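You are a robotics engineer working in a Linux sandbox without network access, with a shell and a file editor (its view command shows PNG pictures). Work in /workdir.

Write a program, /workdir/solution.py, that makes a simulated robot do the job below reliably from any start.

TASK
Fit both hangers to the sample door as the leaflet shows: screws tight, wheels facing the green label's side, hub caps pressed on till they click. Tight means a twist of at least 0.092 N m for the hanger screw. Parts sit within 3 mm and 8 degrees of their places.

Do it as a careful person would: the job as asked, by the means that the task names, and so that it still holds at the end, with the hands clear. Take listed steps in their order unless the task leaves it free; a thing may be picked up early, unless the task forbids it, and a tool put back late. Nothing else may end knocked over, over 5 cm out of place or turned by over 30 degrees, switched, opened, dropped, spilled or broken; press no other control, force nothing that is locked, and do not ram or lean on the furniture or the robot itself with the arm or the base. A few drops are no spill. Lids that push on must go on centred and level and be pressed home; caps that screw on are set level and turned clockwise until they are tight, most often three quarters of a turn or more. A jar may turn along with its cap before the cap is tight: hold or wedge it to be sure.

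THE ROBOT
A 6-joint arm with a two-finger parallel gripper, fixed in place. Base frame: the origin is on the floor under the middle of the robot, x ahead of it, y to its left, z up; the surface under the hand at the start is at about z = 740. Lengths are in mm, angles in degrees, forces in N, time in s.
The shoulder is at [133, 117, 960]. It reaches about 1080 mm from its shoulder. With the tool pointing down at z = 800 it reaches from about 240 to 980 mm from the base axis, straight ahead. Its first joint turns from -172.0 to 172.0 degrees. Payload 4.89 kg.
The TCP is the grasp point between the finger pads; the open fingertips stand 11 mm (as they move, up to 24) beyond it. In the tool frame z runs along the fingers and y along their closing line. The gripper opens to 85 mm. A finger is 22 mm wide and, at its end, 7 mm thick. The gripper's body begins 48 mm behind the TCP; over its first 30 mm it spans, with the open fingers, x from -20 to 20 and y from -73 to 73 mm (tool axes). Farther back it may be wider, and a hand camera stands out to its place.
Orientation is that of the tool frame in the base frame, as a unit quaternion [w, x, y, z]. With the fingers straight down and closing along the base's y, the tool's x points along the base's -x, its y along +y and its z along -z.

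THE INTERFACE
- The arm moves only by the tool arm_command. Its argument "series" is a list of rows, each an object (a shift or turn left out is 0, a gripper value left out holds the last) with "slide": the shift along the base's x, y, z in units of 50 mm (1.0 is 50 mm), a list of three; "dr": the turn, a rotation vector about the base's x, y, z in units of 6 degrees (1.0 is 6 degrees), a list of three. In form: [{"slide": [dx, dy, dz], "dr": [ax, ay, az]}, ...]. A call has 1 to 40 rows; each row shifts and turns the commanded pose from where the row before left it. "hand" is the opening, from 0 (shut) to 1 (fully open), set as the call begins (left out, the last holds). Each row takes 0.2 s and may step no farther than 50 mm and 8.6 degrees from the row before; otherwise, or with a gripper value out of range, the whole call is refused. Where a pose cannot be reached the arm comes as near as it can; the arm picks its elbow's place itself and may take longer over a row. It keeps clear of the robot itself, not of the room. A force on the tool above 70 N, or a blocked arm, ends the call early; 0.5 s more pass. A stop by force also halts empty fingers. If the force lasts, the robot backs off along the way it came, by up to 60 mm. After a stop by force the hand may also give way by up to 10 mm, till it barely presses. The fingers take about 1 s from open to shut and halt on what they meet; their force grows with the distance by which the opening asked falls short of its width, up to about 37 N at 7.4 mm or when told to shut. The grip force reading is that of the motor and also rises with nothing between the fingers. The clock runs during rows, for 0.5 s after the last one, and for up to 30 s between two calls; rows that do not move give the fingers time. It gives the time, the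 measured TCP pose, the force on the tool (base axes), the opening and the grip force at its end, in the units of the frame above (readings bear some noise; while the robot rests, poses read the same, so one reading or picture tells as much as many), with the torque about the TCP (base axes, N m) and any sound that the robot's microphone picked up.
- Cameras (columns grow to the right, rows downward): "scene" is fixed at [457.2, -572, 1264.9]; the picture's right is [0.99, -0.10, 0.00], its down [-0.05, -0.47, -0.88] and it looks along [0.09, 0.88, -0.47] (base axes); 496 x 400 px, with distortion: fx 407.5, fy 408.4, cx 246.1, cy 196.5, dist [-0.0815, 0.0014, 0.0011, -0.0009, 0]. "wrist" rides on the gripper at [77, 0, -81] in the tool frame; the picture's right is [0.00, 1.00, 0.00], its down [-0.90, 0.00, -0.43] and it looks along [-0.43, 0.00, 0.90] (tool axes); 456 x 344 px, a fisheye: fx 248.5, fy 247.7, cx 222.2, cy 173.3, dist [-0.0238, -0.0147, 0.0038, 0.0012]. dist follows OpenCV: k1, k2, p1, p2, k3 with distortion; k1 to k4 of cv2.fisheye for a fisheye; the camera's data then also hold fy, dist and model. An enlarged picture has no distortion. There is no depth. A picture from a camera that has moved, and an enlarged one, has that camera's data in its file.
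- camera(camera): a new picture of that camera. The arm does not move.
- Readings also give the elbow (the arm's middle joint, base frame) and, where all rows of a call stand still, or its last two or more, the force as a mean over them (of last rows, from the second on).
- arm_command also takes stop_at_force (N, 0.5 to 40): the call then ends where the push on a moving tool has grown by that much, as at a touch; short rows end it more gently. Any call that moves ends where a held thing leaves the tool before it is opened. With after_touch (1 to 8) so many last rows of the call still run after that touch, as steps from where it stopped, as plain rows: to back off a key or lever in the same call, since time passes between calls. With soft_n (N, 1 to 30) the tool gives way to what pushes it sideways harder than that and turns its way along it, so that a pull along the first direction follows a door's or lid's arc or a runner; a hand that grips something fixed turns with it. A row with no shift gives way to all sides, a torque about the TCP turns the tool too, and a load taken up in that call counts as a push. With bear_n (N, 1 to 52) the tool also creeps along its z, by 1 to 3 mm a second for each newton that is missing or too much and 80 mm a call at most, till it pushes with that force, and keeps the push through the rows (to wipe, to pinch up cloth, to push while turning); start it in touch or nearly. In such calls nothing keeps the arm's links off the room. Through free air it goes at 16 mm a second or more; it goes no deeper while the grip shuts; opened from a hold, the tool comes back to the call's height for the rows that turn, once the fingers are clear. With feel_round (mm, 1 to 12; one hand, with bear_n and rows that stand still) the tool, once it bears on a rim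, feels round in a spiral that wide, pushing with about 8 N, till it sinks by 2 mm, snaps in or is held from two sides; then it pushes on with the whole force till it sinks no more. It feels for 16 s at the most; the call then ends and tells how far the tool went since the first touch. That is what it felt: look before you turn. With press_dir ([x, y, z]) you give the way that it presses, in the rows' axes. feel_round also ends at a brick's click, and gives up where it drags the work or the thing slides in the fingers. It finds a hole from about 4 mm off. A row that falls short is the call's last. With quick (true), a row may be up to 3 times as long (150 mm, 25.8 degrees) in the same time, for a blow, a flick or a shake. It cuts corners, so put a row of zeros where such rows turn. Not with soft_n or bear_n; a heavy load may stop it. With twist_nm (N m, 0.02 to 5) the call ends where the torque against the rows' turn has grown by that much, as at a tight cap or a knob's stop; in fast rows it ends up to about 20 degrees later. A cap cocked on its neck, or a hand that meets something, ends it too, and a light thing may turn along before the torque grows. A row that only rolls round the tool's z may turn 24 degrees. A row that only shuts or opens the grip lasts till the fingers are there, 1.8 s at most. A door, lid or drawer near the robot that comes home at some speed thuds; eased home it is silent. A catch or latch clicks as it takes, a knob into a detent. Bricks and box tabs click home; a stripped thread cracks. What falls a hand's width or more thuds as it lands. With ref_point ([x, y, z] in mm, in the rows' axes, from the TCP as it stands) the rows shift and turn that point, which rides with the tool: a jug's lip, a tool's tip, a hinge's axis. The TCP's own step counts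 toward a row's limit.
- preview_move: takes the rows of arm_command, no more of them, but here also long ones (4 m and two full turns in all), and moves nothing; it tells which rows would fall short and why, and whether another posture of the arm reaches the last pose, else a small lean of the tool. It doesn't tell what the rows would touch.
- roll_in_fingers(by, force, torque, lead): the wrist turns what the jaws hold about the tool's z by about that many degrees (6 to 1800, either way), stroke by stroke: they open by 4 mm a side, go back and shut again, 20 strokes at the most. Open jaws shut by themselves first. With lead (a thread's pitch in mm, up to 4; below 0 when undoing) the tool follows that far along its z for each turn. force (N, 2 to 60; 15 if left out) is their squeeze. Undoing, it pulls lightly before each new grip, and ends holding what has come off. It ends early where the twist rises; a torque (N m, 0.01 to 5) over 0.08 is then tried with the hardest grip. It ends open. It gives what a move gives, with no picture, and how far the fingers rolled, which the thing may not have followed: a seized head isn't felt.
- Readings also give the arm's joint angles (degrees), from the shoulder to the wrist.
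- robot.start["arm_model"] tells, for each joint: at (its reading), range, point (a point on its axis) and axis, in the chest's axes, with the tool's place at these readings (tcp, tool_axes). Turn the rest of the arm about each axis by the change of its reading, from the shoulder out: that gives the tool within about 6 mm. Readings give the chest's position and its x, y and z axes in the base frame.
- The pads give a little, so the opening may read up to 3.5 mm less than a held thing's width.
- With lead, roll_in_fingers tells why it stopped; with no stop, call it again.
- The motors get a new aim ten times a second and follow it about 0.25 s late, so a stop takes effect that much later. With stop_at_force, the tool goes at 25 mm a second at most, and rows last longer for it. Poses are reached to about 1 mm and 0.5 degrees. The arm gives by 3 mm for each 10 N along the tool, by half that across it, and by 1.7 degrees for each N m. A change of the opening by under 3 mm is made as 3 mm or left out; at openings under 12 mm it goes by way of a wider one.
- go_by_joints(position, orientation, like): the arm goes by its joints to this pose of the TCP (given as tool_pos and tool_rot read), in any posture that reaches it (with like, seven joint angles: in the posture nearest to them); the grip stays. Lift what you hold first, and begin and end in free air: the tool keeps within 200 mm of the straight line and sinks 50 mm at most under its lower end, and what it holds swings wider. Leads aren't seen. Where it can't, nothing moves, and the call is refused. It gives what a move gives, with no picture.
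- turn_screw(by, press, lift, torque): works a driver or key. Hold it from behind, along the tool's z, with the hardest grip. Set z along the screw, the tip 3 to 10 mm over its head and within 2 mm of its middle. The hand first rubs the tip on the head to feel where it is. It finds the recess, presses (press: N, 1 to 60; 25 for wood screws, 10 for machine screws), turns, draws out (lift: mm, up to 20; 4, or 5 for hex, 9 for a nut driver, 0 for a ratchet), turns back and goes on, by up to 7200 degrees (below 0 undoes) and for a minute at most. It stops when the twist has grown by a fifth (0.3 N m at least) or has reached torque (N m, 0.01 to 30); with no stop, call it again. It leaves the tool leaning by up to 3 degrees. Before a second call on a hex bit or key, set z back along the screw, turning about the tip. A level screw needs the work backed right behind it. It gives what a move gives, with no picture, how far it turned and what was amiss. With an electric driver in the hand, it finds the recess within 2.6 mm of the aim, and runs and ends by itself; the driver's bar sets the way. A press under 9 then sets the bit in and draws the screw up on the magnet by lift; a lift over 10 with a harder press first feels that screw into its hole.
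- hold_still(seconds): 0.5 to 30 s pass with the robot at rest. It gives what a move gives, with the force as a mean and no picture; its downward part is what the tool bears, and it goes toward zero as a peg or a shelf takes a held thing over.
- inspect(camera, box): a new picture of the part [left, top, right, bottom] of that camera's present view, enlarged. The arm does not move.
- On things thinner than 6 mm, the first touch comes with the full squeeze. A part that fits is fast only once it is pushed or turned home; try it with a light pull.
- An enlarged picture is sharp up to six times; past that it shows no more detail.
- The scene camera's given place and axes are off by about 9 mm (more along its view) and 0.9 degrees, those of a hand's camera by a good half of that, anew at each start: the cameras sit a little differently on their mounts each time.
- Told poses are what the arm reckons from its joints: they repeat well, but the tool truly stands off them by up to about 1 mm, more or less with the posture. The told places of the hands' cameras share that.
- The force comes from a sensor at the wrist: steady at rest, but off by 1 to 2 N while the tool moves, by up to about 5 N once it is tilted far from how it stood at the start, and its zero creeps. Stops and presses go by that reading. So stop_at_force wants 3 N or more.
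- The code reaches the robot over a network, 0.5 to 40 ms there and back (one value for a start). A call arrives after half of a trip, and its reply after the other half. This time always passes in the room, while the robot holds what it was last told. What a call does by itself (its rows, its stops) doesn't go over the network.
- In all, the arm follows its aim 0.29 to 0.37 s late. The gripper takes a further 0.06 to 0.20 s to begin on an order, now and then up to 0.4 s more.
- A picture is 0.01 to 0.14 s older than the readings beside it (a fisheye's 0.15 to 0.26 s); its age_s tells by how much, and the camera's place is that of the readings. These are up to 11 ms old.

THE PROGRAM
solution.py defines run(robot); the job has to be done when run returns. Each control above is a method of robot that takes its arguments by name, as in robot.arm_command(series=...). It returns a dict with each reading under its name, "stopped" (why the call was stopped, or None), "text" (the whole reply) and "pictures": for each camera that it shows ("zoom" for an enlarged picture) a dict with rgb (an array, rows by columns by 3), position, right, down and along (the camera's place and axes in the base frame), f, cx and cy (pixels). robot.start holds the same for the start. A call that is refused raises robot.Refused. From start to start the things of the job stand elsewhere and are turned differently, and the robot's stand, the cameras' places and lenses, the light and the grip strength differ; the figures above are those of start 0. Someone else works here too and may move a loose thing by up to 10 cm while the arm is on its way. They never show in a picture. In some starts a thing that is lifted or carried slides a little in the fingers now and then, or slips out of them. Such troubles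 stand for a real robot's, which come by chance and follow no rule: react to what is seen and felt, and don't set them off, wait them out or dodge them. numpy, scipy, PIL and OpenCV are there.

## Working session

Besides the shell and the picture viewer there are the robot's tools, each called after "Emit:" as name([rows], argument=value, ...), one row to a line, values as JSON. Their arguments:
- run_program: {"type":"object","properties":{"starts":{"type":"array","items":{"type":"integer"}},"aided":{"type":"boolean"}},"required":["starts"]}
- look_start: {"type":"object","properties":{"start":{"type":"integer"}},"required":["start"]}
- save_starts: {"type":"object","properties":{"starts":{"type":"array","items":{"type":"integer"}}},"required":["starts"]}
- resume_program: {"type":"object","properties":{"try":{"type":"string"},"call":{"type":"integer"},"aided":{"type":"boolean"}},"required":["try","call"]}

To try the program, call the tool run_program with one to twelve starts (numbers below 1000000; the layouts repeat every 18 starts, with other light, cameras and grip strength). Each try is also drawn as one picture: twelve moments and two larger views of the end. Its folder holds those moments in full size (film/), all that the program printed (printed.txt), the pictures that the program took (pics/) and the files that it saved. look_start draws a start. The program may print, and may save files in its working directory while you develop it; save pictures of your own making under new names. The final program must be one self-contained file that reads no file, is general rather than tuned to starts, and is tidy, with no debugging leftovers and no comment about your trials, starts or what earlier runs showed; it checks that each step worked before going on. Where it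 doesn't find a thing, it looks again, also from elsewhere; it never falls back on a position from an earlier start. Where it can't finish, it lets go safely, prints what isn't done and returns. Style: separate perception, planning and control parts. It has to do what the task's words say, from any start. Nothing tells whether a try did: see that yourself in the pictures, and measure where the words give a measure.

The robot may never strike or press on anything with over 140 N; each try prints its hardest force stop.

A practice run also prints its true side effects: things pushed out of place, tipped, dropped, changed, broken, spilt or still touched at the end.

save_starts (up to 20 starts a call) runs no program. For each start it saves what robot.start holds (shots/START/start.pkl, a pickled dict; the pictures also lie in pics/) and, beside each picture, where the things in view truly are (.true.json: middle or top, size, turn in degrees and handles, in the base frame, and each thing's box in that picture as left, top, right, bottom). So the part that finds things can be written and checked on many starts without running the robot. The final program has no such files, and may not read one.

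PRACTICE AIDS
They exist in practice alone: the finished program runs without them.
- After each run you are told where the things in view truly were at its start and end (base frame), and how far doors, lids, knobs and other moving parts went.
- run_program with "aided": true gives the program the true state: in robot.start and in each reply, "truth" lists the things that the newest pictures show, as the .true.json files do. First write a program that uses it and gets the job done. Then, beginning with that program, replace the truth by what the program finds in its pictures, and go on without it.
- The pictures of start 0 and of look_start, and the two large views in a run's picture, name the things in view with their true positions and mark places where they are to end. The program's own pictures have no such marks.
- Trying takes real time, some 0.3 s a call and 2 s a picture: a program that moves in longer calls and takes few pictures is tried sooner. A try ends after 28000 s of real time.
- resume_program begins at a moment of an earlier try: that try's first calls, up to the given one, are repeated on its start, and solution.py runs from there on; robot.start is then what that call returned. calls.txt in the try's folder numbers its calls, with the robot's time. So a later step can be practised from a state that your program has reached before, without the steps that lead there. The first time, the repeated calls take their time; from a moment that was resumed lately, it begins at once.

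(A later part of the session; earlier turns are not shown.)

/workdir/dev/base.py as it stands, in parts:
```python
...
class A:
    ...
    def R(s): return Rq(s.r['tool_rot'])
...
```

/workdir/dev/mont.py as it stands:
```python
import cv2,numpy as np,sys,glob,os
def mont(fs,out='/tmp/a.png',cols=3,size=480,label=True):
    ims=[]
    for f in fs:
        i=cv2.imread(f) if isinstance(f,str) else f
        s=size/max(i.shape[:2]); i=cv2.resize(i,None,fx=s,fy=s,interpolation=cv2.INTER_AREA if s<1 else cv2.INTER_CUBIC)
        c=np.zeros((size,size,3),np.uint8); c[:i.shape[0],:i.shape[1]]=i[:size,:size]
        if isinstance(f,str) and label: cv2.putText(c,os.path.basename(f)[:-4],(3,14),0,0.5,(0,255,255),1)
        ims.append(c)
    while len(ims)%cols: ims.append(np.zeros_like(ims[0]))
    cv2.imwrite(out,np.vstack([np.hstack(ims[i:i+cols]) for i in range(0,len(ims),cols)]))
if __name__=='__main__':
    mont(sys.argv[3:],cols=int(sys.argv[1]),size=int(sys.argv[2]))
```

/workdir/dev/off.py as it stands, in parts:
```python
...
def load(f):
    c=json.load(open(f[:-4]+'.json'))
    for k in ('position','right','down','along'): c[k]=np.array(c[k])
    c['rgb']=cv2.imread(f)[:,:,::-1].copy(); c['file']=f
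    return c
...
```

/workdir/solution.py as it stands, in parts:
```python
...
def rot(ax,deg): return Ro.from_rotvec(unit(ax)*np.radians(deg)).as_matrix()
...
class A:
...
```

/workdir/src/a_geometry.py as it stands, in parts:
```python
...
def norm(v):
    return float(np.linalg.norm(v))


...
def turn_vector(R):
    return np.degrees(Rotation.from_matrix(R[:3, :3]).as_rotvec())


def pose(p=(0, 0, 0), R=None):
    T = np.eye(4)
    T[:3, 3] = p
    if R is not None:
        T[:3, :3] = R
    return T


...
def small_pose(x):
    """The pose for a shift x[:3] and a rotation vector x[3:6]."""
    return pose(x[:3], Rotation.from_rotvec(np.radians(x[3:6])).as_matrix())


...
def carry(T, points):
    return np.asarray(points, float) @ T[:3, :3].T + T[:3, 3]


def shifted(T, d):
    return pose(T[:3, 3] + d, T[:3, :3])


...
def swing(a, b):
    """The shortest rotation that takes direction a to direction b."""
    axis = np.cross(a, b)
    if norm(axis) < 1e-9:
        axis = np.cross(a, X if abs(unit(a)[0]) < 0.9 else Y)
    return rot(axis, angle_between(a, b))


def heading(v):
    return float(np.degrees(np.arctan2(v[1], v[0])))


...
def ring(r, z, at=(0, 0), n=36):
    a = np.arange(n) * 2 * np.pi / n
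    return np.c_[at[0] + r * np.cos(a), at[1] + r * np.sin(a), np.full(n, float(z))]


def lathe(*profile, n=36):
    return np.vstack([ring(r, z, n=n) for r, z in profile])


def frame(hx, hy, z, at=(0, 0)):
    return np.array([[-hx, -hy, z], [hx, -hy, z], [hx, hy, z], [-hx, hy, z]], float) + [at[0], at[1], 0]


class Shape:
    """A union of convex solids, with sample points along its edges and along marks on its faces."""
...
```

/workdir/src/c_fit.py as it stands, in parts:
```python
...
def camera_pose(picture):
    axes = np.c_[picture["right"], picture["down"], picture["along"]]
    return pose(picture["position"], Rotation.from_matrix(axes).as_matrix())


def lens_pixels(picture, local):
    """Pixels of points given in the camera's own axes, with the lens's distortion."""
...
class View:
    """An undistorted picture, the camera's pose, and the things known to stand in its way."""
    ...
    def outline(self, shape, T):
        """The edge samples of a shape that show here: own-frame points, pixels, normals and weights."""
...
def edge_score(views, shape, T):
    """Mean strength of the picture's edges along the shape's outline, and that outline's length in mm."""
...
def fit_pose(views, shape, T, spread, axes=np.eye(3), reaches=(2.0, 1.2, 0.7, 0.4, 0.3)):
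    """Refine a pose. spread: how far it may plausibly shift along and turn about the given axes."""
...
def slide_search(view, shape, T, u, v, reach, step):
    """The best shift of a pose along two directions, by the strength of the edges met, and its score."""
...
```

View /tmp/a.png

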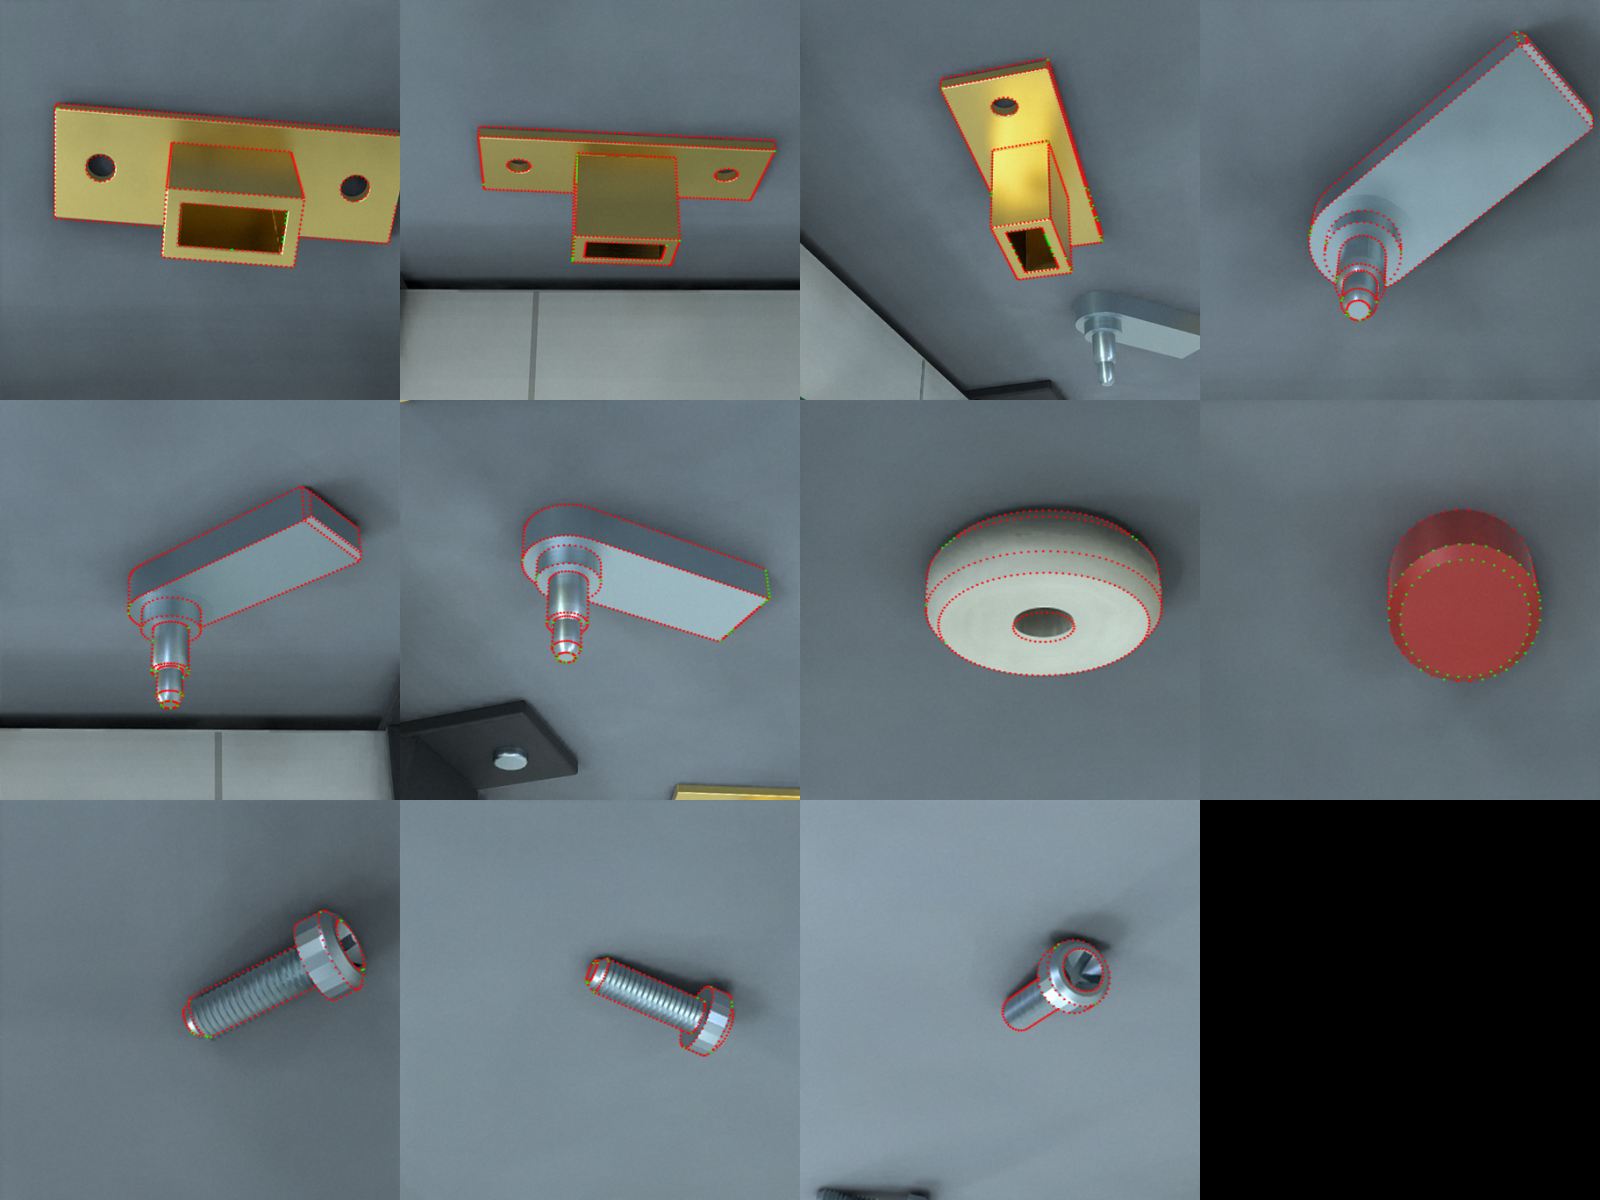

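```bash
cd /workdir/src; cat > b_parts.py <<'E'


# =====================================================================================
# The things of the job
# =====================================================================================

BRACKET = Shape([box(38, 13, (0, 3)), box(13, 7.5, (3, 27))],
                [(frame(10, 4.5, 27), Z)] + [(ring(3.15, z, (x, 0), 18), n) for x in (-28, 28) for z, n in ((3, Z), (0, -Z))])
POST = Shape([np.vstack([lathe((9.5, 0), (9.5, 8)), box(9.5, (-43, 0), (0, 8)), box(8.5, (-44, 0), (1, 7))]),
              lathe((6.5, 8), (6.5, 12.2)), lathe((4, 12.2), (4, 22.4)), lathe((2.8, 22.4), (2.8, 28), (1.8, 30))])
WHEEL = Shape([lathe((15.1, 0), (17, 2.2), (17, 7.8), (15.1, 10))], [(ring(4.35, 10), Z), (ring(4.35, 0), -Z)])
CAP = Shape([lathe((8, 0), (8, 9.8), (6.8, 11))])
SCREW = Shape([lathe((4.6, 0), (4.6, 2.9), (2.9, 4.1), n=24), lathe((2.45, 0), (2.45, -14.7), (1.6, -16), n=24)], step=0.6)


def finger_reach(opening):
    """How far the fingertips stand beyond the TCP."""
    return float(np.sqrt(57.5 ** 2 - ((opening - 11) / 2) ** 2) - 33.3)


def finger_boxes(opening):
    """Pad, pad holder and knuckle of both fingers, as spans in the tool frame."""
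    tip, y = finger_reach(opening), opening / 2
    one = [((-11, 11), (y, y + 7.5), (tip - 37.5, tip)), ((-7.5, 7.5), (y + 7, y + 14), (tip - 40, tip - 6.5)),
           ((-14, 14), (y + 1, y + 24), (tip - 58, tip - 38.5))]
    return one + [(x, (-y[1], -y[0]), z) for x, y, z in one]
E
cat > f_control.py <<'E'


# =====================================================================================
# Control: the arm and its camera
# =====================================================================================

class Arm:
    """Moves by absolute poses and keeps the newest readings."""

    def __init__(self, robot):
        self.robot, self.now = robot, robot.start
        self.resting = True

    @property
    def T(self):
        w, x, y, z = self.now["tool_rot"]
        return pose(self.now["tool_pos"], Rotation.from_quat([x, y, z, w]).as_matrix())

    @property
    def p(self):
        return np.array(self.now["tool_pos"], float)

    @property
    def joints(self):
        return np.array(self.now["joint angles"], float)

    @property
    def opening(self):
        return self.now["opening"]

    @property
    def force(self):
        return np.array(self.now.get("mean force", self.now["contact_force"]), float)

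    def call(self, control, **arguments):
        self.now = getattr(self.robot, control)(**arguments)
        self.resting = control == "hold_still"
        return self.now

    def rest(self):
        if not self.resting:
            self.call("hold_still", seconds=0.5)

    @staticmethod
    def rows(A, B, step=40.0, turn_step=8.0):
        d, w = B[:3, 3] - A[:3, 3], turn_vector(B[:3, :3] @ A[:3, :3].T)
        n = int(max(1, np.ceil(norm(d) / step), np.ceil(norm(w) / turn_step)))
        return [{"slide": (d / n / 50).tolist(), "dr": (w / n / 6).tolist()}] * n

    def send(self, rows, **options):
        """Run the rows; returns why they were stopped, or None."""
        for i in range(0, len(rows), 40):
            if self.call("arm_command", series=rows[i:i + 40], **options)["stopped"]:
                break
        return self.now["stopped"]

    def go(self, *targets, step=40.0, turn_step=8.0, **options):
        poses = [self.T, *targets]
        return self.send([row for A, B in zip(poses, poses[1:]) for row in self.rows(A, B, step, turn_step)], **options)

    def shift(self, d, step=10.0, **options):
        return self.send(self.rows(np.eye(4), pose(d), step), **options)

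    def set_opening(self, mm):
        self.send([{}], hand=float(np.clip(mm / 85, 0, 1)))


class Eye:
    """Takes enlarged pictures with the wrist camera."""

    def __init__(self, arm, lens, mount):
        self.arm, self.lens, self.mount = arm, lens, mount
        self.correction = np.eye(4)

    @property
    def in_tool(self):
        return self.mount @ self.correction

    def tool_pose(self, view):
        return view.told @ inv(self.mount)

    def look(self, point, radius, blockers=()):
        """A view of the ball of that radius round the point."""
        self.arm.rest()
        local = carry(inv(self.arm.T @ self.in_tool), point)
        rim = lens_pixels(self.lens, local + ring(radius, 0, n=12) @ swing(Z, local).T)
        half = max(38.0, (rim.max(0) - rim.min(0)).max() / 2)
        return self.look_box((rim.max(0) + rim.min(0)) / 2, half, blockers)

    def look_box(self, centre, half, blockers=()):
        self.arm.rest()
        size = np.array(self.lens["rgb"].shape[1::-1])
        half = min(half, size.min() / 2)
        centre = np.clip(centre, half, size - half)
        bounds = [int(round(v)) for v in (*(centre - half), *(centre + half))]
        view = View(self.arm.robot.inspect(camera="wrist", box=bounds)["pictures"]["zoom"], self.correction, blockers)
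        fingers = Shape([box(*spans) for spans in finger_boxes(self.arm.opening)], step=100)
        view.blockers.append((fingers, self.tool_pose(view), 0.5))
        return view

    def aimed(self, point, distance, R):
        """The tool pose, turned as R, that has the point on the camera's axis."""
        camera = pose(R=R) @ self.in_tool
        return pose(point - distance * camera[:3, 2] - camera[:3, 3], R)
E
cd ../dev; cat > xh.py <<'E'
np.set_printoptions(precision=2,suppress=True,linewidth=170)
def draw(view,items,k=1):
    im=view.rgb[:,:,::-1].copy()
    for sh,T in items:
        for p in view.outline(sh,T)[1]: cv2.circle(im,tuple((p*16).round().astype(int)),8,(0,255,0) if sh is CAP else (0,0,255),-1,cv2.LINE_AA,4)
    return im
_n=[0]
def dump(view,items=(),tag=''):
    _n[0]+=1; cv2.imwrite(f'v{_n[0]:03d}{tag}.png',draw(view,items))
def show(a,tag='',ref=None):
    r=a.now
    extra=[l for l in r['text'].split('\n') if l.split(':')[0] not in ('time','tool_pos','tool_rot','contact_force','torque','opening','gripper_force','joint angles','elbow','chest position','chest axes',"joints allow a turn about the tool's z of",'mean force')]
    print(tag,a.p if ref is None else (a.p-ref[:3,3],turn_vector(a.T@inv(ref))),'F',a.force,'op',r['opening'],r['gripper_force'],r['stopped'] or '',extra or '',flush=True)
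def setup(robot):
    import pickle
    s=pickle.load(open('/workdir/shots/2/start.pkl','rb'))
    a=Arm(robot); lens=s['pictures']['wrist']
    class F: start=s
    e=Eye(a,lens,inv(Arm(F).T)@camera_pose(lens)); e.correction=small_pose([3.11,-2.466,4.534,-0.683,-0.065,-0.441])
    return a,e
DOOR=pose([585.95,209.9,840.85],rot(Z,90.06)); TZ=739.0
def fine(a,T,tol=.3,n=6):
    for i in range(n):
        if norm(a.p-T[:3,3])<tol and norm(turn_vector(a.T@inv(T)))<.4: break
        a.go(T)
    show(a,f'fine{i}',T)
def locate(a,e,shape,T,R,spread=(3,3,.3,.5,.5,6),dist=170,tag=''):
    c=carry(T,shape.middle); t=e.aimed(c,dist,R)
    a.go(pose([*a.p[:2],max(a.p[2],920)],a.T[:3,:3]),pose([*t[:2,3],920],R),t); v=e.look(c,shape.radius+8)
    T,s=slide_search(v,shape,T,X,Y,5,.5); T=fit_pose([v],shape,T,spread); dump(v,[(shape,T)],tag); print('located',T[:3,3],edge_score([v],shape,T)); return T
def inhand(a,e,shape,G,spread=(3,.3,3,1.5,8,1.5),tag='hand'):
    v=e.look(carry(a.T@G,shape.middle),shape.radius+6); W=e.tool_pose(v)
    T,s=slide_search(v,shape,W@G,W[:3,0],W[:3,1],(4,1),.3)
    T=fit_pose([v],shape,T,spread,W[:3,:3]); dump(v,[(shape,T)],tag); G2=inv(W)@T
    print('inhand shift',carry(G2,shape.middle)-carry(G,shape.middle),'turn',turn_vector(G2@inv(G)),edge_score([v],shape,T)); return G2
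E
cat > x1.py <<'E'
def run(robot):
    a,e=setup(robot)
    a.go(pose([480,330,900],DOWN),hand=0); a.go(pose([480,330,TZ+24.2+6],DOWN)); show(a,'above')
    a.rest(); show(a,'rest')
    a.shift([0,0,-10],step=.5,stop_at_force=3); show(a,'touch'); a.rest(); show(a,'rest'); 
    for i in range(4): a.shift([0,0,.5]); a.rest(); show(a,'up')
    a.shift([0,0,100],step=40)
    for P,yaw,k,gy in (([620,513,TZ],-60,115,0),([555,429,TZ],4,-115,0)):
        a.set_opening(30)
        T=locate(a,e,BRACKET,pose(P,rot(Z,yaw)),DOWN)
        G=inv(pose([0,0,8+24],rot(Z,gy)@DOWN))   # part in tool
        W=T@inv(G)
        a.go(shifted(W,[0,0,90])); a.go(shifted(W,[0,0,25])); a.go(W,step=8); show(a,'at',W)
        a.set_opening(0); show(a,'grip'); a.shift([0,0,20]); G=inhand(a,e,BRACKET,G)
        goal=DOOR@pose([k,0,0],rot(Z,180 if k>0 else 180)); W=goal@inv(G)
        a.go(pose([*a.p[:2],W[2,3]+50],a.T[:3,:3]),shifted(W,[0,0,50]),shifted(W,[0,0,12]))
        G=inhand(a,e,BRACKET,G); W=goal@inv(G)
        fine(a,shifted(W,[0,0,5])); a.rest(); show(a,'rest',W)
        a.shift([0,0,-9],step=.5,stop_at_force=5); show(a,'down',W); a.rest(); show(a,'rest',W)
        v=e.look(goal[:3,3],50); dump(v,[(BRACKET,goal)])
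        a.set_opening(28); a.shift([0,0,60]);  
        locate(a,e,BRACKET,goal,DOWN,(2,2,2,2,2,2))
E
cat > mk.sh <<'E'
#!/bin/bash
cd /workdir; cat src/*.py dev/xh.py dev/$1 > solution.py
E
chmod +x mk.sh; ./mk.sh x1.py
```

```text
(no output)
```

Emit:
run_program(starts=[2], aided=true)

```text
start 2: the program ran to its end; ended at 89 s after 72 calls; force stops 2, the hardest at 95 N; side effects: none; picture: runs/008_start2/film.png
truly, at the start (base frame, mm): hanger bracket middle [555.0, 429.0, 753.0], turned 4.0 degrees; axle post middle [670.0, 418.0, 755.0], turned 43.0 degrees; nylon wheel middle [405.0, -31.0, 745.0], turned 131.0 degrees; hanger bracket middle [620.0, 513.0, 753.0], turned -60.0 degrees; axle post middle [509.0, 154.0, 755.0], turned 47.0 degrees; hanger screw middle [384.0, 55.0, 743.0], turned 45.0 degrees; hanger screw middle [409.0, 87.0, 743.0], turned 139.0 degrees; hub cap middle [513.0, 31.0, 745.0], turned -68.0 degrees; hanger screw middle [449.0, 111.0, 744.0], turned -75.0 degrees; hub cap middle [376.0, 253.0, 745.0], turned -39.0 degrees; electric cross screwdriver middle [749.0, -76.0, 899.0], turned -105.0 degrees; screw block middle [520.0, -60.0, 750.0], turned -90.0 degrees; way bar (green end pushed in: it drives in; red: o middle [744.0, -74.0, 848.0], slid to 5.0 (shut -5.0, open 5.0); rubber door stop middle [535.0, -260.0, 750.0], turned -90.0 degrees; tool block middle [750.0, -76.0, 775.0], turned -105.0 degrees; pull handle middle [660.0, -260.0, 750.0], turned -2.0 degrees
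truly, at the end (base frame, mm): hanger bracket middle [555.0, 429.0, 753.0], turned 4.0 degrees; axle post middle [670.0, 418.0, 755.0], turned 43.0 degrees; nylon wheel middle [405.0, -31.0, 745.0], turned 131.0 degrees; hanger bracket middle [586.0, 328.0, 858.0], turned -90.0 degrees; axle post middle [509.0, 154.0, 755.0], turned 47.0 degrees; hanger screw middle [384.0, 55.0, 743.0], turned 45.0 degrees; hanger screw middle [409.0, 87.0, 743.0], turned 139.0 degrees; hub cap middle [513.0, 31.0, 745.0], turned -68.0 degrees; hanger screw middle [449.0, 111.0, 744.0], turned -75.0 degrees; hanger screw middle [669.0, 181.0, 743.0], turned -119.0 degrees; hub cap middle [376.0, 253.0, 745.0], turned -39.0 degrees; electric cross screwdriver middle [749.0, -76.0, 899.0], turned -105.0 degrees; way bar (green end pushed in: it drives in; red: o middle [744.0, -74.0, 848.0], slid to 5.0 (shut -5.0, open 5.0); screw block middle [520.0, -60.0, 750.0], turned -90.0 degrees; tool block middle [750.0, -76.0, 775.0], turned -105.0 degrees; hanger leaflet middle [864.0, 293.0, 873.0], turned -76.0 degrees
truly, parts that move: way bar (green end pushed in: it drives in; red: o slides from -5 (shut) to 5 (open) mm: 5 at the start, 5 to 5 on the way, 5 at the end
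42), np.float64(260.6659265283389))
inhand shift [-1.17 -0.23  1.29] turn [ 0.87 -0.33  0.12] (np.float64(0.7658446305043264), np.float64(234.18168439392397))
fine5 (array([-0.14,  0.58,  0.18]), array([ 0.01,  0.3 , -0.35])) F [-0.5  0.3 -0.9] op 14.9 32.5  
rest (array([-0.04,  0.48,  5.08]), array([ 0.01,  0.3 , -0.35])) F [-0.53  0.29 -0.99] op 14.9 32.6  
down (array([-0.34,  0.58,  2.08]), array([-0.07,  0.22, -0.26])) F [-0.2 -0.1  0.7] op 14.9 32.6 stopped in row 12: the force on the tool changed by as much as was asked; the commanded pose now lies on the row's line, as far along as the tool got ["stopped in row 12: the force on the tool changed by as much as was asked; the commanded pose now lies on the row's line, as far along as the tool got"]
rest (array([-0.34,  0.58,  2.08]), array([ 0.01,  0.3 , -0.35])) F [-0.21 -0.44  0.65] op 14.9 33.0  
located [587.37 327.58 843.27] (np.float64(0.7596894658078641), np.float64(462.96866925408403))
located [555.36 429.22 739.17] (np.float64(0.7804933551101378), np.float64(411.5255469542306))
at (array([ 3.41,  0.32, 46.33]), array([-4.87, -3.17, -0.7 ])) F [ 0.1 -0.5  0.5] op 42.2 0.0 stopped in row 7: the force on the tool passed its limit at 84 N (the readings are from after the stop); the commanded pose is now the measured one ['stops so far: 2, the hardest at 95 N', 'stopped in row 7: the force on the tool passed its limit at 84 N (the readings are from after the stop); the commanded pose is now the measured one']
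grip [558.4 430.6 819.1] F [-0.78 -0.51  0.66] op 0.0 18.8  ['stops so far: 2, the hardest at 95 N']
inhand shift [-2.4  -0.5   2.17] turn [-1.1  14.42 -0.88] (np.float64(0.2804567476264247), np.float64(170.35405786763818))
inhand shift [ 7.28 -1.14 -5.02] turn [ 1.89 -0.49 -0.42] (np.float64(0.39029404605605167), np.float64(230.9237562096512))
fine5 (array([-0.53,  0.29,  0.97]), array([-0.26, -0.26, -0.35])) F [-1.1 -0.6  1. ] op 0.0 18.7  ['stops so far: 2, the hardest at 95 N']
rest (array([-0.53,  0.29,  5.87]), array([-0.26, -0.26, -0.35])) F [-0.96 -0.64  0.85] op 0.0 18.3  ['stops so far: 2, the hardest at 95 N']
down (array([-0.73,  0.49, -3.03]), array([-0.26, -0.26, -0.35])) F [-0.5 -0.3  1.8] op 0.0 18.9  ['stops so far: 2, the hardest at 95 N']
rest (array([-0.73,  0.49, -3.03]), array([-0.26, -0.26, -0.35])) F [-0.33 -0.22  2.05] op 0.0 18.1  ['stops so far: 2, the hardest at 95 N']
located [585.42  94.36 842.77] (np.float64(0.32777919617083995), np.float64(462.5956110130171))
```

```bash
cd /workdir; head -c 2600 runs/008_start2/printed.txt; ls runs/008_start2; python3 dev/mont.py 3 456 $(ls runs/008_start2/v00[1-6]*.png)
```

```text
above [479.6 329.1 769.2] F [-0.3  0.2  0.4] op 0.0 27.1  
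rest [479.7 329.1 769.5] F [-0.37  0.15  0.53] op 0.0 26.5  
touch [479.6 329.  763.8] F [-0.3 -0.2  1.6] op 0.0 27.0 stopped in row 14: the force on the tool changed by as much as was asked; the commanded pose now lies on the row's line, as far along as the tool got ["stopped in row 14: the force on the tool changed by as much as was asked; the commanded pose now lies on the row's line, as far along as the tool got"]
rest [479.6 329.  763.8] F [-0.08 -0.15  1.65] op 0.0 27.1  
up [480.1 329.9 763.6] F [-0.13 -0.03  0.31] op 0.0 26.6  
up [480.  330.1 764.6] F [-0.11  0.04  0.1 ] op 0.0 27.0  
up [480.  330.1 764.6] F [-0.1   0.02  0.08] op 0.0 27.2  
up [480.1 330.  765.8] F [-0.04 -0.12 -0.16] op 0.0 26.2  
located [620.77 512.84 738.94] (np.float64(0.823871169073048), np.float64(505.277377286629))
at (array([-0.89, -0.03,  0.36]), array([-0.06, -0.19, -0.01])) F [-0.4 -0.2  0.9] op 30.0 0.0  
grip [620.6 513.8 771.4] F [-0.41 -0.22  0.5 ] op 14.9 32.5  
inhand shift [-1.18  0.36  0.47] turn [ 0.16 -0.07 -0.32] (np.float64(0.8001670497080142), np.float64(260.6659265283389))
inhand shift [-1.17 -0.23  1.29] turn [ 0.87 -0.33  0.12] (np.float64(0.7658446305043264), np.float64(234.18168439392397))
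fine5 (array([-0.14,  0.58,  0.18]), array([ 0.01,  0.3 , -0.35])) F [-0.5  0.3 -0.9] op 14.9 32.5  
rest (array([-0.04,  0.48,  5.08]), array([ 0.01,  0.3 , -0.35])) F [-0.53  0.29 -0.99] op 14.9 32.6  
down (array([-0.34,  0.58,  2.08]), array([-0.07,  0.22, -0.26])) F [-0.2 -0.1  0.7] op 14.9 32.6 stopped in row 12: the force on the tool changed by as much as was asked; the commanded pose now lies on the row's line, as far along as the tool got ["stopped in row 12: the force on the tool changed by as much as was asked; the commanded pose now lies on the row's line, as far along as the tool got"]
rest (array([-0.34,  0.58,  2.08]), array([ 0.01,  0.3 , -0.35])) F [-0.21 -0.44  0.65] op 14.9 33.0  
located [587.37 327.58 843.27] (np.float64(0.7596894658078641), np.float64(462.96866925408403))
located [555.36 429.22 739.17] (np.float64(0.7804933551101378), np.float64(411.5255469542306))
at (array([ 3.41,  0.32, 46.33]), array([-4.87, -3.17, -0.7 ])) F [ 0.1 -0.5  0.5] op 42.2 0.0 stopped in row 7: the force on the tool passed its limit at 84 N (the readings are from after the stop); the commanded pose is now the measured one ['stops so far: 2, the hardest at 95 N', 'stopped in row 7: the force on the tool passed its limit at 84 N (the readings are from after the stop); the commanded pose is now the measucalls.txt
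film
film.png
pics
printed.txt
solution.py
v001.png
v002hand.png
v003hand.png
v004.png
v005.png
v006.png
v007hand.png
v008hand.png
v009.png
v010.png
```

View /tmp/a.png

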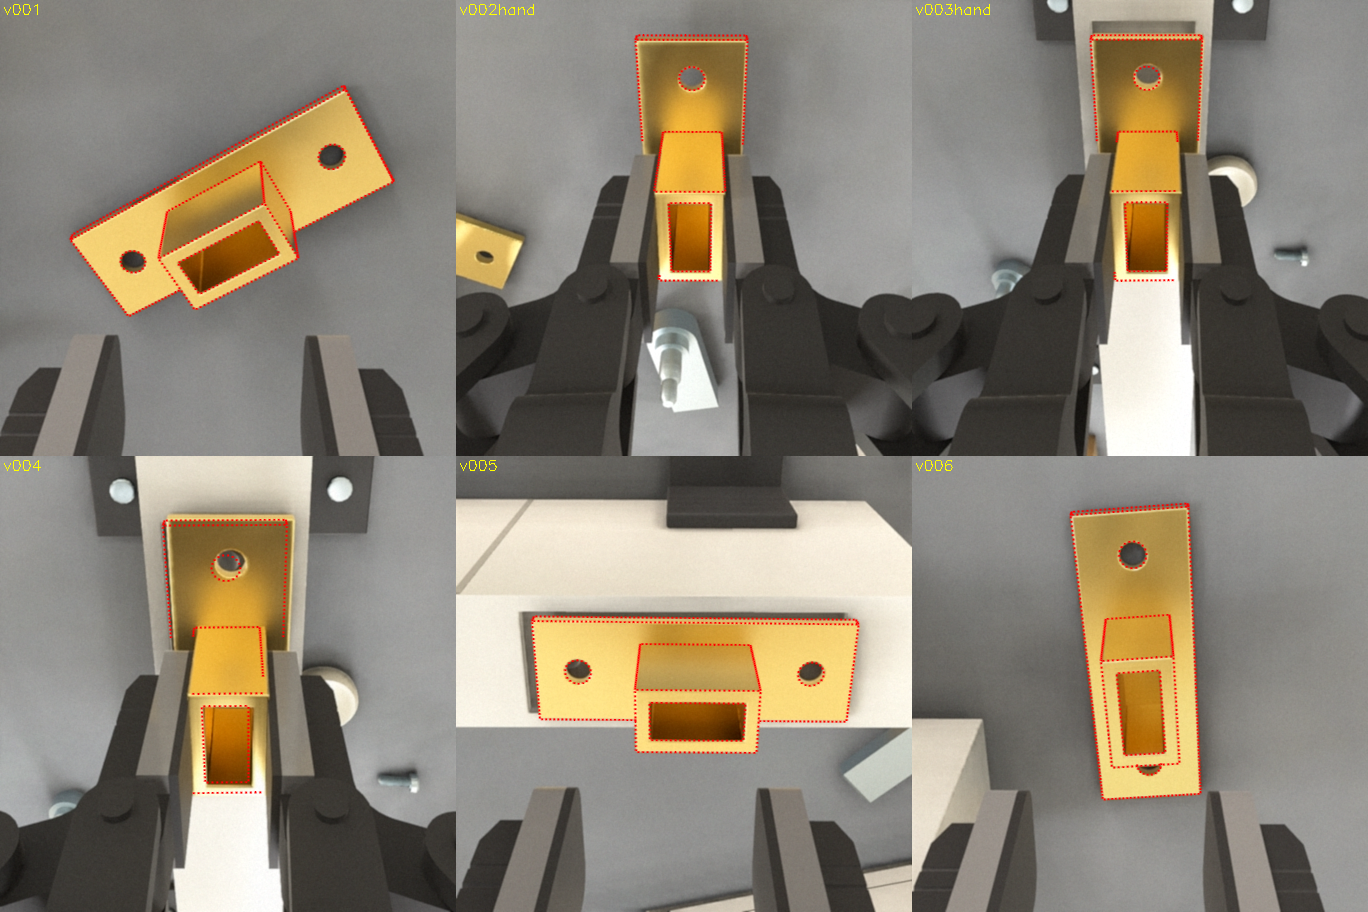

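```bash
cd /workdir; sed -n 18,40p runs/008_start2/calls.txt | tr '\n' ';'; cat >> dev/xh.py <<'E'
def lean(az,tilt,flip=False):
    "tool leaning toward azimuth az; camera on the upper side unless flip"
    return rot(Z,az)@rot(Y,tilt)@DOWN@rot(Z,180 if flip else 0)
def lying(p,az):
    "screw with middle p, head toward az"
    return pose([p[0],p[1],TZ+3.35],rot(Z,az)@rot(Y,82))@pose([0,0,6])
def find_screw(a,e,P,R):
    c=np.array([*P,TZ+3]); t=e.aimed(c,170,R)
    a.go(pose([*a.p[:2],max(a.p[2],900)],a.T[:3,:3]),pose([*t[:2,3],900],R),t); v=e.look(c,20)
    T,s=max((slide_search(v,SCREW,lying(P,az),X,Y,5,.5) for az in range(0,360,8)),key=lambda r:r[1])
    T=fit_pose([v],SCREW,T,(3,3,.1,.3,.3,8)); dump(v,[(SCREW,T)]); print('screw',T[:3,3],heading(T[:3,2]),edge_score([v],SCREW,T)); return T
E
cat > dev/x2.py <<'E'
def run(robot):
    a,e=setup(robot); show(a,'start')
    a.send([{}]*5,bear_n=10,feel_round=5); show(a,'feel'); a.rest(); show(a,'rest')
    a.shift([0,0,2]); show(a,'relief')
    a.set_opening(28); a.shift([0,0,60])
    goal=DOOR@pose([115,0,0],rot(Z,180))
    locate(a,e,BRACKET,goal,DOWN,(2,2,2,2,2,2))
    a.set_opening(20)
    for P in ([449,111],[409,87],[384,55]): find_screw(a,e,P,DOWN)
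E
dev/mk.sh x2.py
```

```text
18 25.2 s inspect;19 27.5 s arm_command;20 28.5 s arm_command;21 29.9 s arm_command;22 31.3 s arm_command;23 32.3 s arm_command;24 33.3 s hold_still;25 33.4 s inspect;26 36.0 s arm_command;27 37.0 s hold_still;28 37.0 s inspect;29 37.9 s arm_command;30 38.7 s arm_command;31 39.5 s arm_command;32 40.4 s arm_command;33 41.2 s arm_command;34 42.0 s arm_command;35 43.0 s hold_still;36 45.9 s arm_command;37 46.9 s hold_still;38 46.9 s inspect;39 48.1 s arm_command;40 50.0 s arm_command;
```

Emit:
resume_program(try="runs/008_start2", call=37, aided=true)

```text
start 2: the program ran to its end; ended at 86 s after 18 calls; force stops 0; side effects: none; picture: runs/009_start2/film.png
truly, at the start (base frame, mm): hanger bracket middle [555.0, 429.0, 753.0], turned 4.0 degrees; axle post middle [670.0, 418.0, 755.0], turned 43.0 degrees; nylon wheel middle [405.0, -31.0, 745.0], turned 131.0 degrees; hanger bracket middle [620.0, 513.0, 753.0], turned -60.0 degrees; axle post middle [509.0, 154.0, 755.0], turned 47.0 degrees; hanger screw middle [384.0, 55.0, 743.0], turned 45.0 degrees; hanger screw middle [409.0, 87.0, 743.0], turned 139.0 degrees; hub cap middle [513.0, 31.0, 745.0], turned -68.0 degrees; hanger screw middle [449.0, 111.0, 744.0], turned -75.0 degrees; hub cap middle [376.0, 253.0, 745.0], turned -39.0 degrees; electric cross screwdriver middle [749.0, -76.0, 899.0], turned -105.0 degrees; screw block middle [520.0, -60.0, 750.0], turned -90.0 degrees; way bar (green end pushed in: it drives in; red: o middle [744.0, -74.0, 848.0], slid to 5.0 (shut -5.0, open 5.0); rubber door stop middle [535.0, -260.0, 750.0], turned -90.0 degrees; tool block middle [750.0, -76.0, 775.0], turned -105.0 degrees; pull handle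 middle [660.0, -260.0, 750.0], turned -2.0 degrees
truly, at the end (base frame, mm): hanger bracket middle [555.0, 429.0, 753.0], turned 4.0 degrees; axle post middle [670.0, 418.0, 755.0], turned 43.0 degrees; nylon wheel middle [405.0, -31.0, 745.0], turned 131.0 degrees; hanger bracket middle [585.0, 325.0, 857.0], turned -90.0 degrees; axle post middle [509.0, 154.0, 755.0], turned 47.0 degrees; hanger screw middle [384.0, 55.0, 743.0], turned 45.0 degrees; hanger screw middle [409.0, 87.0, 743.0], turned 139.0 degrees; hub cap middle [513.0, 31.0, 745.0], turned -68.0 degrees; hanger screw middle [449.0, 111.0, 744.0], turned -75.0 degrees; hub cap middle [376.0, 253.0, 745.0], turned -39.0 degrees; screw block middle [520.0, -60.0, 750.0], turned -90.0 degrees; rubber door stop middle [535.0, -260.0, 750.0], turned -90.0 degrees; way bar (green end pushed in: it drives in; red: o middle [744.0, -74.0, 848.0], slid to 5.0 (shut -5.0, open 5.0); tool block middle [750.0, -76.0, 775.0], turned -105.0 degrees; electric cross screwdriver middle [749.0, -76.0, 899.0], turned -105.0 degrees; pull handle middle [660.0, -260.0, 750.0], turned -2.0 degrees
truly, parts that move: way bar (green end pushed in: it drives in; red: o slides from -5 (shut) to 5 (open) mm: 5 at the start, 5 to 5 on the way, 5 at the end
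start [585.2 327.8 876.6] F [-0.21 -0.44  0.65] op 14.9 33.1  
feel [585.4 325.  872.1] F [-1.2   0.06  6.93] op 14.9 32.7  ['the tool went since the first touch: [0.1, -2.9, -4.3]']
rest [585.5 325.  872.1] F [-5.02  1.25  5.43] op 14.9 32.7  
relief [585.4 324.9 872.3] F [-3.5  1.1  1.8] op 14.9 32.3  
located [586.5  325.57 841.8 ] (np.float64(0.7583175962463659), np.float64(462.95349037287554))
screw [448.52 116.25 743.19] 102.61648162782619 (np.float64(0.5420948502968141), np.float64(80.53402341250218))
screw [415.72  89.16 743.19] 19.026558761552373 (np.float64(0.6431955960866698), np.float64(87.82253407865818))
screw [379.59  56.49 743.19] 165.67009321190093 (np.float64(0.6469613380362331), np.float64(82.38197833741496))
```

```bash
cd /workdir; ls runs/009_start2/pics; python3 dev/mont.py 3 456 $(ls runs/009_start2/v00[1-3]*.png); cat runs/009_start2/calls.txt | tail -19 | tr '\n' ';'
```

```text
056_zoom.json
056_zoom.png
061_zoom.json
061_zoom.png
064_zoom.json
064_zoom.png
068_zoom.json
068_zoom.png
37 46.9 s hold_still;38 64.1 s arm_command;39 65.1 s hold_still;40 65.9 s arm_command;41 67.2 s arm_command;42 69.0 s arm_command;43 72.4 s arm_command;44 73.4 s hold_still;45 73.4 s inspect;46 74.5 s arm_command;47 77.3 s arm_command;48 78.3 s hold_still;49 78.3 s inspect;50 81.0 s arm_command;51 82.0 s hold_still;52 82.0 s inspect;53 84.6 s arm_command;54 85.6 s hold_still;55 85.6 s inspect;
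```

View /tmp/a.png

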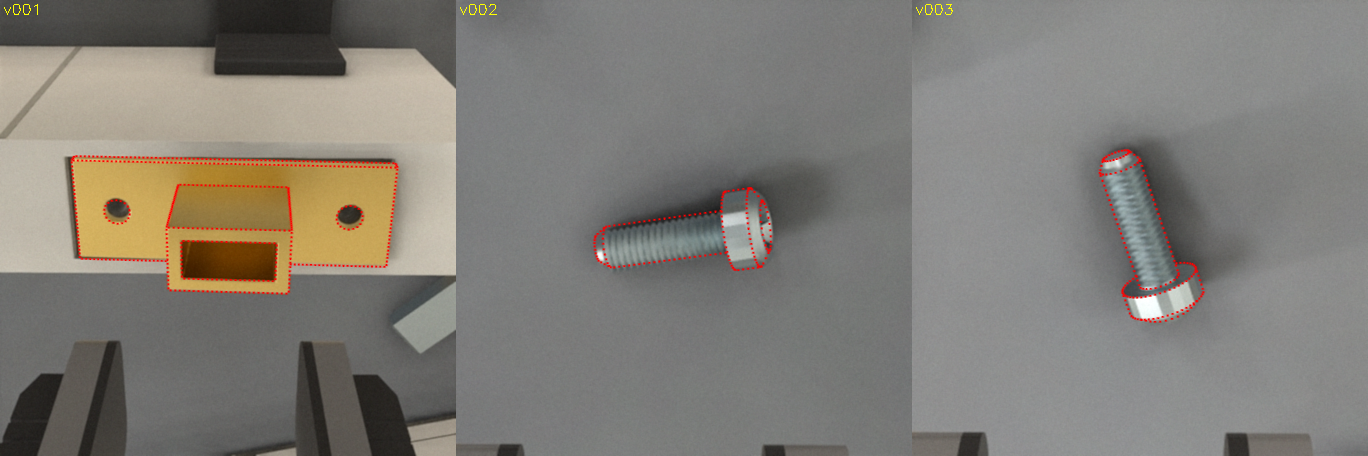

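```bash
cd /workdir; cat >> dev/xh.py <<'E'
def wiggle(a,r,u,v,force,press,turns=2,n=8):
    pts=[np.zeros(3)]+[r*(np.cos(2*np.pi*i/n)*u+np.sin(2*np.pi*i/n)*v) for i in range(n*turns+1)]+[np.zeros(3)]*3
    a.send([{'slide':((q-p)/50).tolist()} for p,q in zip(pts,pts[1:])],bear_n=force,press_dir=list(map(float,press))); show(a,'wiggle')
def pick_screw(a,e,T,tilt,flip):
    az=heading(T[:3,2]); R=lean(az,tilt,flip); head=carry(T,[0,0,1.45]); s=1 if flip else -1
    h=rot(Z,az)@X
    corner=np.array([s*11,0,24.3])
    def at(clear): 
        c=head+h*off; c[2]=TZ+clear; return pose(c-R@corner,R)
    off=3.5*(1/np.tan(np.radians(tilt))-np.tan(np.radians(tilt)))/2
    a.set_opening(17)
    W=at(4); a.go(pose([*a.p[:2],900],a.T[:3,:3]),pose([*W[:2,3],880],R),shifted(W,[0,0,30])); a.go(W,step=8); fine(a,W); 
    v=e.look(T[:3,3],20); dump(v,[(SCREW,T)])
    a.shift([0,0,-7],step=.5,stop_at_force=3); a.rest(); show(a,'touch',at(0)); z=a.p[2]
    W=at(0); W[2,3]=z+.6; fine(a,W); a.set_opening(0); show(a,'grip',W); G=inv(a.T)@T
    v=e.look(T[:3,3],20); dump(v,[(SCREW,T)])
    a.shift([0,0,30],step=5); print('screw head in tool',carry(G,[0,0,1.45]))
    return G,inhand(a,e,SCREW,G,(.5,.3,.5,1,8,1))
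E
cat > dev/x3.py <<'E'
def run(robot):
    a,e=setup(robot); show(a,'start')
    goal=DOOR@pose([115,0,0],rot(Z,180))
    W=pose([586.5,325.57,841.8+32],rot(Z,270)@DOWN)
    a.set_opening(28); a.go(pose([*a.p[:2],930],DOWN),shifted(W,[0,0,50])); a.go(W,step=8); a.set_opening(0); show(a,'grip')
    a.shift([0,-.6,0]); wiggle(a,1.0,X,Y,6,-Z); a.rest(); show(a,'rest'); a.set_opening(28); a.shift([0,0,60])
    locate(a,e,BRACKET,goal,DOWN,(2,2,2,2,2,2))
    T=find_screw(a,e,[449,111],DOWN)
    G,G2=pick_screw(a,e,T,54,False)
    hole=DOOR@pose([143,0,3+16])
    up=G[:3,2]; R=swing(a.T[:3,:3]@up,Z)@a.T[:3,:3]; R=rot(Z,90-heading(-R[:,2]))@R
    W=pose(hole[:3,3]-R@G[:3,3],R)
    a.go(pose([*a.p[:2],930],a.T[:3,:3]),pose([*W[:2,3],930],R),shifted(W,[0,0,12])); print(a.joints)
    inhand(a,e,SCREW,G,(.5,.3,.5,1,8,1))
    fine(a,shifted(W,[0,0,2])); v=e.look(hole[:3,3]-[0,0,8],20); dump(v,[(SCREW,a.T@G),(BRACKET,goal)])
    a.shift([0,0,-14],step=.5,stop_at_force=3); a.rest(); show(a,'in',W); v=e.look(hole[:3,3]-[0,0,8],20); dump(v,[(SCREW,a.T@G),(BRACKET,goal)])
    a.set_opening(17); show(a,'open'); v=e.look(hole[:3,3]-[0,0,8],20); dump(v,[(BRACKET,goal)])
    a.shift(-a.T[:3,2]*40,step=8); v=e.look(hole[:3,3]-[0,0,8],20); dump(v,[(BRACKET,goal)])
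    print([t for t in robot.camera(camera='wrist')['truth']['things'] if t['name'].startswith('hanger')] if isinstance(a.now['truth'],dict) else robot.camera(camera='wrist')['truth'])
E
dev/mk.sh x3.py
```

```text
(no output)
```

Emit:
resume_program(try="runs/009_start2", call=45, aided=true)

```text
start 2: the program ran to its end; ended at 149 s after 61 calls; force stops 0; side effects: none; picture: runs/010_start2/film.png
truly, at the start (base frame, mm): hanger bracket middle [555.0, 429.0, 753.0], turned 4.0 degrees; axle post middle [670.0, 418.0, 755.0], turned 43.0 degrees; nylon wheel middle [405.0, -31.0, 745.0], turned 131.0 degrees; hanger bracket middle [620.0, 513.0, 753.0], turned -60.0 degrees; axle post middle [509.0, 154.0, 755.0], turned 47.0 degrees; hanger screw middle [384.0, 55.0, 743.0], turned 45.0 degrees; hanger screw middle [409.0, 87.0, 743.0], turned 139.0 degrees; hub cap middle [513.0, 31.0, 745.0], turned -68.0 degrees; hanger screw middle [449.0, 111.0, 744.0], turned -75.0 degrees; hub cap middle [376.0, 253.0, 745.0], turned -39.0 degrees; electric cross screwdriver middle [749.0, -76.0, 899.0], turned -105.0 degrees; screw block middle [520.0, -60.0, 750.0], turned -90.0 degrees; way bar (green end pushed in: it drives in; red: o middle [744.0, -74.0, 848.0], slid to 5.0 (shut -5.0, open 5.0); rubber door stop middle [535.0, -260.0, 750.0], turned -90.0 degrees; tool block middle [750.0, -76.0, 775.0], turned -105.0 degrees; pull handle middle [660.0, -260.0, 750.0], turned -2.0 degrees
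truly, at the end (base frame, mm): hanger bracket middle [555.0, 429.0, 753.0], turned 4.0 degrees; axle post middle [670.0, 418.0, 755.0], turned 43.0 degrees; nylon wheel middle [405.0, -31.0, 745.0], turned 131.0 degrees; hanger bracket middle [585.0, 325.0, 857.0], turned -90.0 degrees; axle post middle [509.0, 154.0, 755.0], turned 47.0 degrees; nylon wheel middle [626.0, 236.0, 745.0], turned -80.0 degrees; hanger screw middle [384.0, 55.0, 743.0], turned 45.0 degrees; hub cap middle [513.0, 31.0, 745.0], turned -68.0 degrees; hanger screw middle [549.0, 271.0, 743.0], turned -99.0 degrees; hanger screw middle [669.0, 181.0, 743.0], turned -119.0 degrees; hub cap middle [376.0, 253.0, 745.0], turned -39.0 degrees; hanger leaflet middle [864.0, 293.0, 873.0], turned -76.0 degrees; screw block middle [520.0, -60.0, 750.0], turned -90.0 degrees
truly, parts that move: way bar (green end pushed in: it drives in; red: o slides from -5 (shut) to 5 (open) mm: 5 at the start, 5 to 5 on the way, 5 at the end; electric cross screwdriver shaft turns from 0 (shut) to 360 (open) degrees: -0 at the start, -0 to -0 on the way, -0 at the end
3 ] (np.float64(0.6466857705171909), np.float64(72.67421137567575))
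[  31.    19.     0.   106.4  122.1  124.7 -175.6]
inhand shift [-0.21  0.43  0.03] turn [ 0.46 -0.66 -0.24] (np.float64(0.522391231298924), np.float64(71.73054916743658))
fine5 (array([-55.79, -80.07,  47.38]), array([  2.35, -42.54, -49.29])) F [-1.1 -0.9  1.3] op 9.2 33.0  ['out of reach, approached as far as the arm can: row 1 (row 1: joint 6 at its end (1 is at the shoulder); short by 10.0 mm and 7.0 degrees)']
in (array([-55.69, -79.57,  35.08]), array([  2.43, -42.47, -49.33])) F [-0.86 -0.57  1.07] op 9.2 33.0  
open [530.4 292.2 911.6] F [-0.83 -0.54  1.14] op 16.8 0.0  ['heard: thud']
[{'name': 'hanger bracket', 'centre': [555.0, 429.0, 753.0], 'size': [76.0, 26.0, 27.0], 'yaw': 4.0, 'tilt': 0, 'foot_top_z': [740.0, 767.0]}, {'name': 'axle post', 'centre': [670.0, 418.0, 755.0], 'size': [19.0, 54.0, 30.0], 'yaw': 43.0, 'tilt': 0, 'foot_top_z': [740.0, 770.0]}, {'name': 'nylon wheel', 'centre': [405.0, -31.0, 745.0], 'size': [34.0, 34.0, 10.0], 'yaw': 131.0, 'tilt': 0, 'foot_top_z': [740.0, 750.0]}, {'name': 'hanger bracket', 'centre': [585.0, 325.0, 857.0], 'size': [76.0, 26.0, 27.0], 'yaw': -90.0, 'tilt': 2, 'foot_top_z': [842.0, 872.0]}, {'name': 'axle post', 'centre': [509.0, 154.0, 755.0], 'size': [19.0, 54.0, 30.0], 'yaw': 47.0, 'tilt': 0, 'foot_top_z': [740.0, 770.0]}, {'name': 'nylon wheel', 'centre': [626.0, 236.0, 745.0], 'size': [34.0, 34.0, 10.0], 'yaw': -80.0, 'tilt': 0, 'foot_top_z': [740.0, 750.0]}, {'name': 'hanger screw', 'centre': [384.0, 55.0, 743.0], 'size': [9.0, 9.0, 20.0], 'yaw': 45.0, 'tilt': 81, 'foot_top_z': [736.0, 750.0]}, {'name': 'hub cap', 'centre': [513.0, 31.0, 745.0], 'size': [16.0, 16.0, 11.0], 'yaw': -68.0, 'tilt': 0, 'foot_top_z': [740.0, 751.0]}, {'name': 'hanger screw', 'centre': [549.0, 271.0, 743.0], 'size': [9.0, 9.0, 20.0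], 'yaw': -99.0, 'tilt': 81, 'foot_top_z': [736.0, 751.0]}, {'name': 'hanger screw', 'centre': [669.0, 181.0, 743.0], 'size': [9.0, 9.0, 20.0], 'yaw': -119.0, 'tilt': 81, 'foot_top_z': [736.0, 750.0]}, {'name': 'hub cap', 'centre': [376.0, 253.0, 745.0], 'size': [16.0, 16.0, 11.0], 'yaw': -39.0, 'tilt': 0, 'foot_top_z': [740.0, 751.0]}, {'name': 'hanger leaflet', 'centre': [864.0, 293.0, 873.0], 'size': [420.0, 193.0, 265.0], 'yaw': -76.0, 'tilt': 0, 'foot_top_z': [740.0, 1005.0]}, {'name': 'screw block', 'centre': [520.0, -60.0, 750.0], 'size': [100.0, 40.0, 20.0], 'yaw': -90.0, 'tilt': 0, 'foot_top_z': [740.0, 760.0]}]
```

```bash
cd /workdir; cut -c1-260 runs/010_start2/printed.txt | head -12; python3 dev/mont.py 4 380 $(ls runs/010_start2/v00[1346]*.png);  cat runs/010_start2/calls.txt | tail -62 | awk '{printf "%s %s;",$1,substr($4,1,3)}'
```

```text
start [587.6 322.1 933.1] F [-0.5 -0.6 -0.2] op 28.4 0.1  ['3.01 times; it has an f, cx and cy of its own']
grip [585.2 326.1 873.5] F [-3.96 -0.44  0.7 ] op 14.9 32.5  
wiggle [585.2 325.8 873.4] F [-8.28 -0.32  6.3 ] op 14.9 33.2  
rest [585.2 325.8 873.3] F [-8.03 -0.25  5.51] op 14.9 32.9  
located [586.71 325.51 842.18] (np.float64(0.7837193165110663), np.float64(463.03819418255466))
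screw [448.54 116.4  743.19] 102.49828772661544 (np.float64(0.5611358856946989), np.float64(80.51702107421806))
fine5 (array([0.78, 0.12, 0.22]), array([ 0.11, -0.07,  0.03])) F [-1.  -0.9  1.2] op 17.5 0.0  
touch (array([0.48, 0.12, 1.12]), array([ 0.19, -0.14,  0.07])) F [-1.3  -1.13  1.77] op 17.5 0.0  
fine5 (array([-0.32,  0.32,  0.4 ]), array([-0.21,  0.18,  0.07])) F [-0.9 -0.8  1.8] op 17.5 0.1  
grip (array([-0.32,  0.32,  0.3 ]), array([-0.21,  0.18,  0.07])) F [-0.79 -0.94  1.92] op 9.2 33.0  
screw head in tool [-9.59 -0.31 22.27]
inhand shift [-0.1   0.46 -0.08] turn [ 0.59 -0.45 -0.3 ] (np.float64(0.6466857705171909), np.float64(72.67421137567575))
45 ins;46 arm;47 arm;48 arm;49 arm;50 arm;51 arm;52 hol;53 arm;54 arm;55 arm;56 hol;57 ins;58 arm;59 hol;60 ins;61 arm;62 arm;63 arm;64 arm;65 arm;66 arm;67 arm;68 arm;69 arm;70 hol;71 ins;72 arm;73 hol;74 arm;75 arm;76 arm;77 arm;78 arm;79 arm;80 arm;81 hol;82 ins;83 arm;84 hol;85 ins;86 arm;87 hol;88 ins;89 arm;90 arm;91 arm;92 arm;93 arm;94 arm;95 hol;96 ins;97 arm;98 hol;99 ins;100 arm;101 hol;102 ins;103 arm;104 hol;105 ins;106 cam;
```

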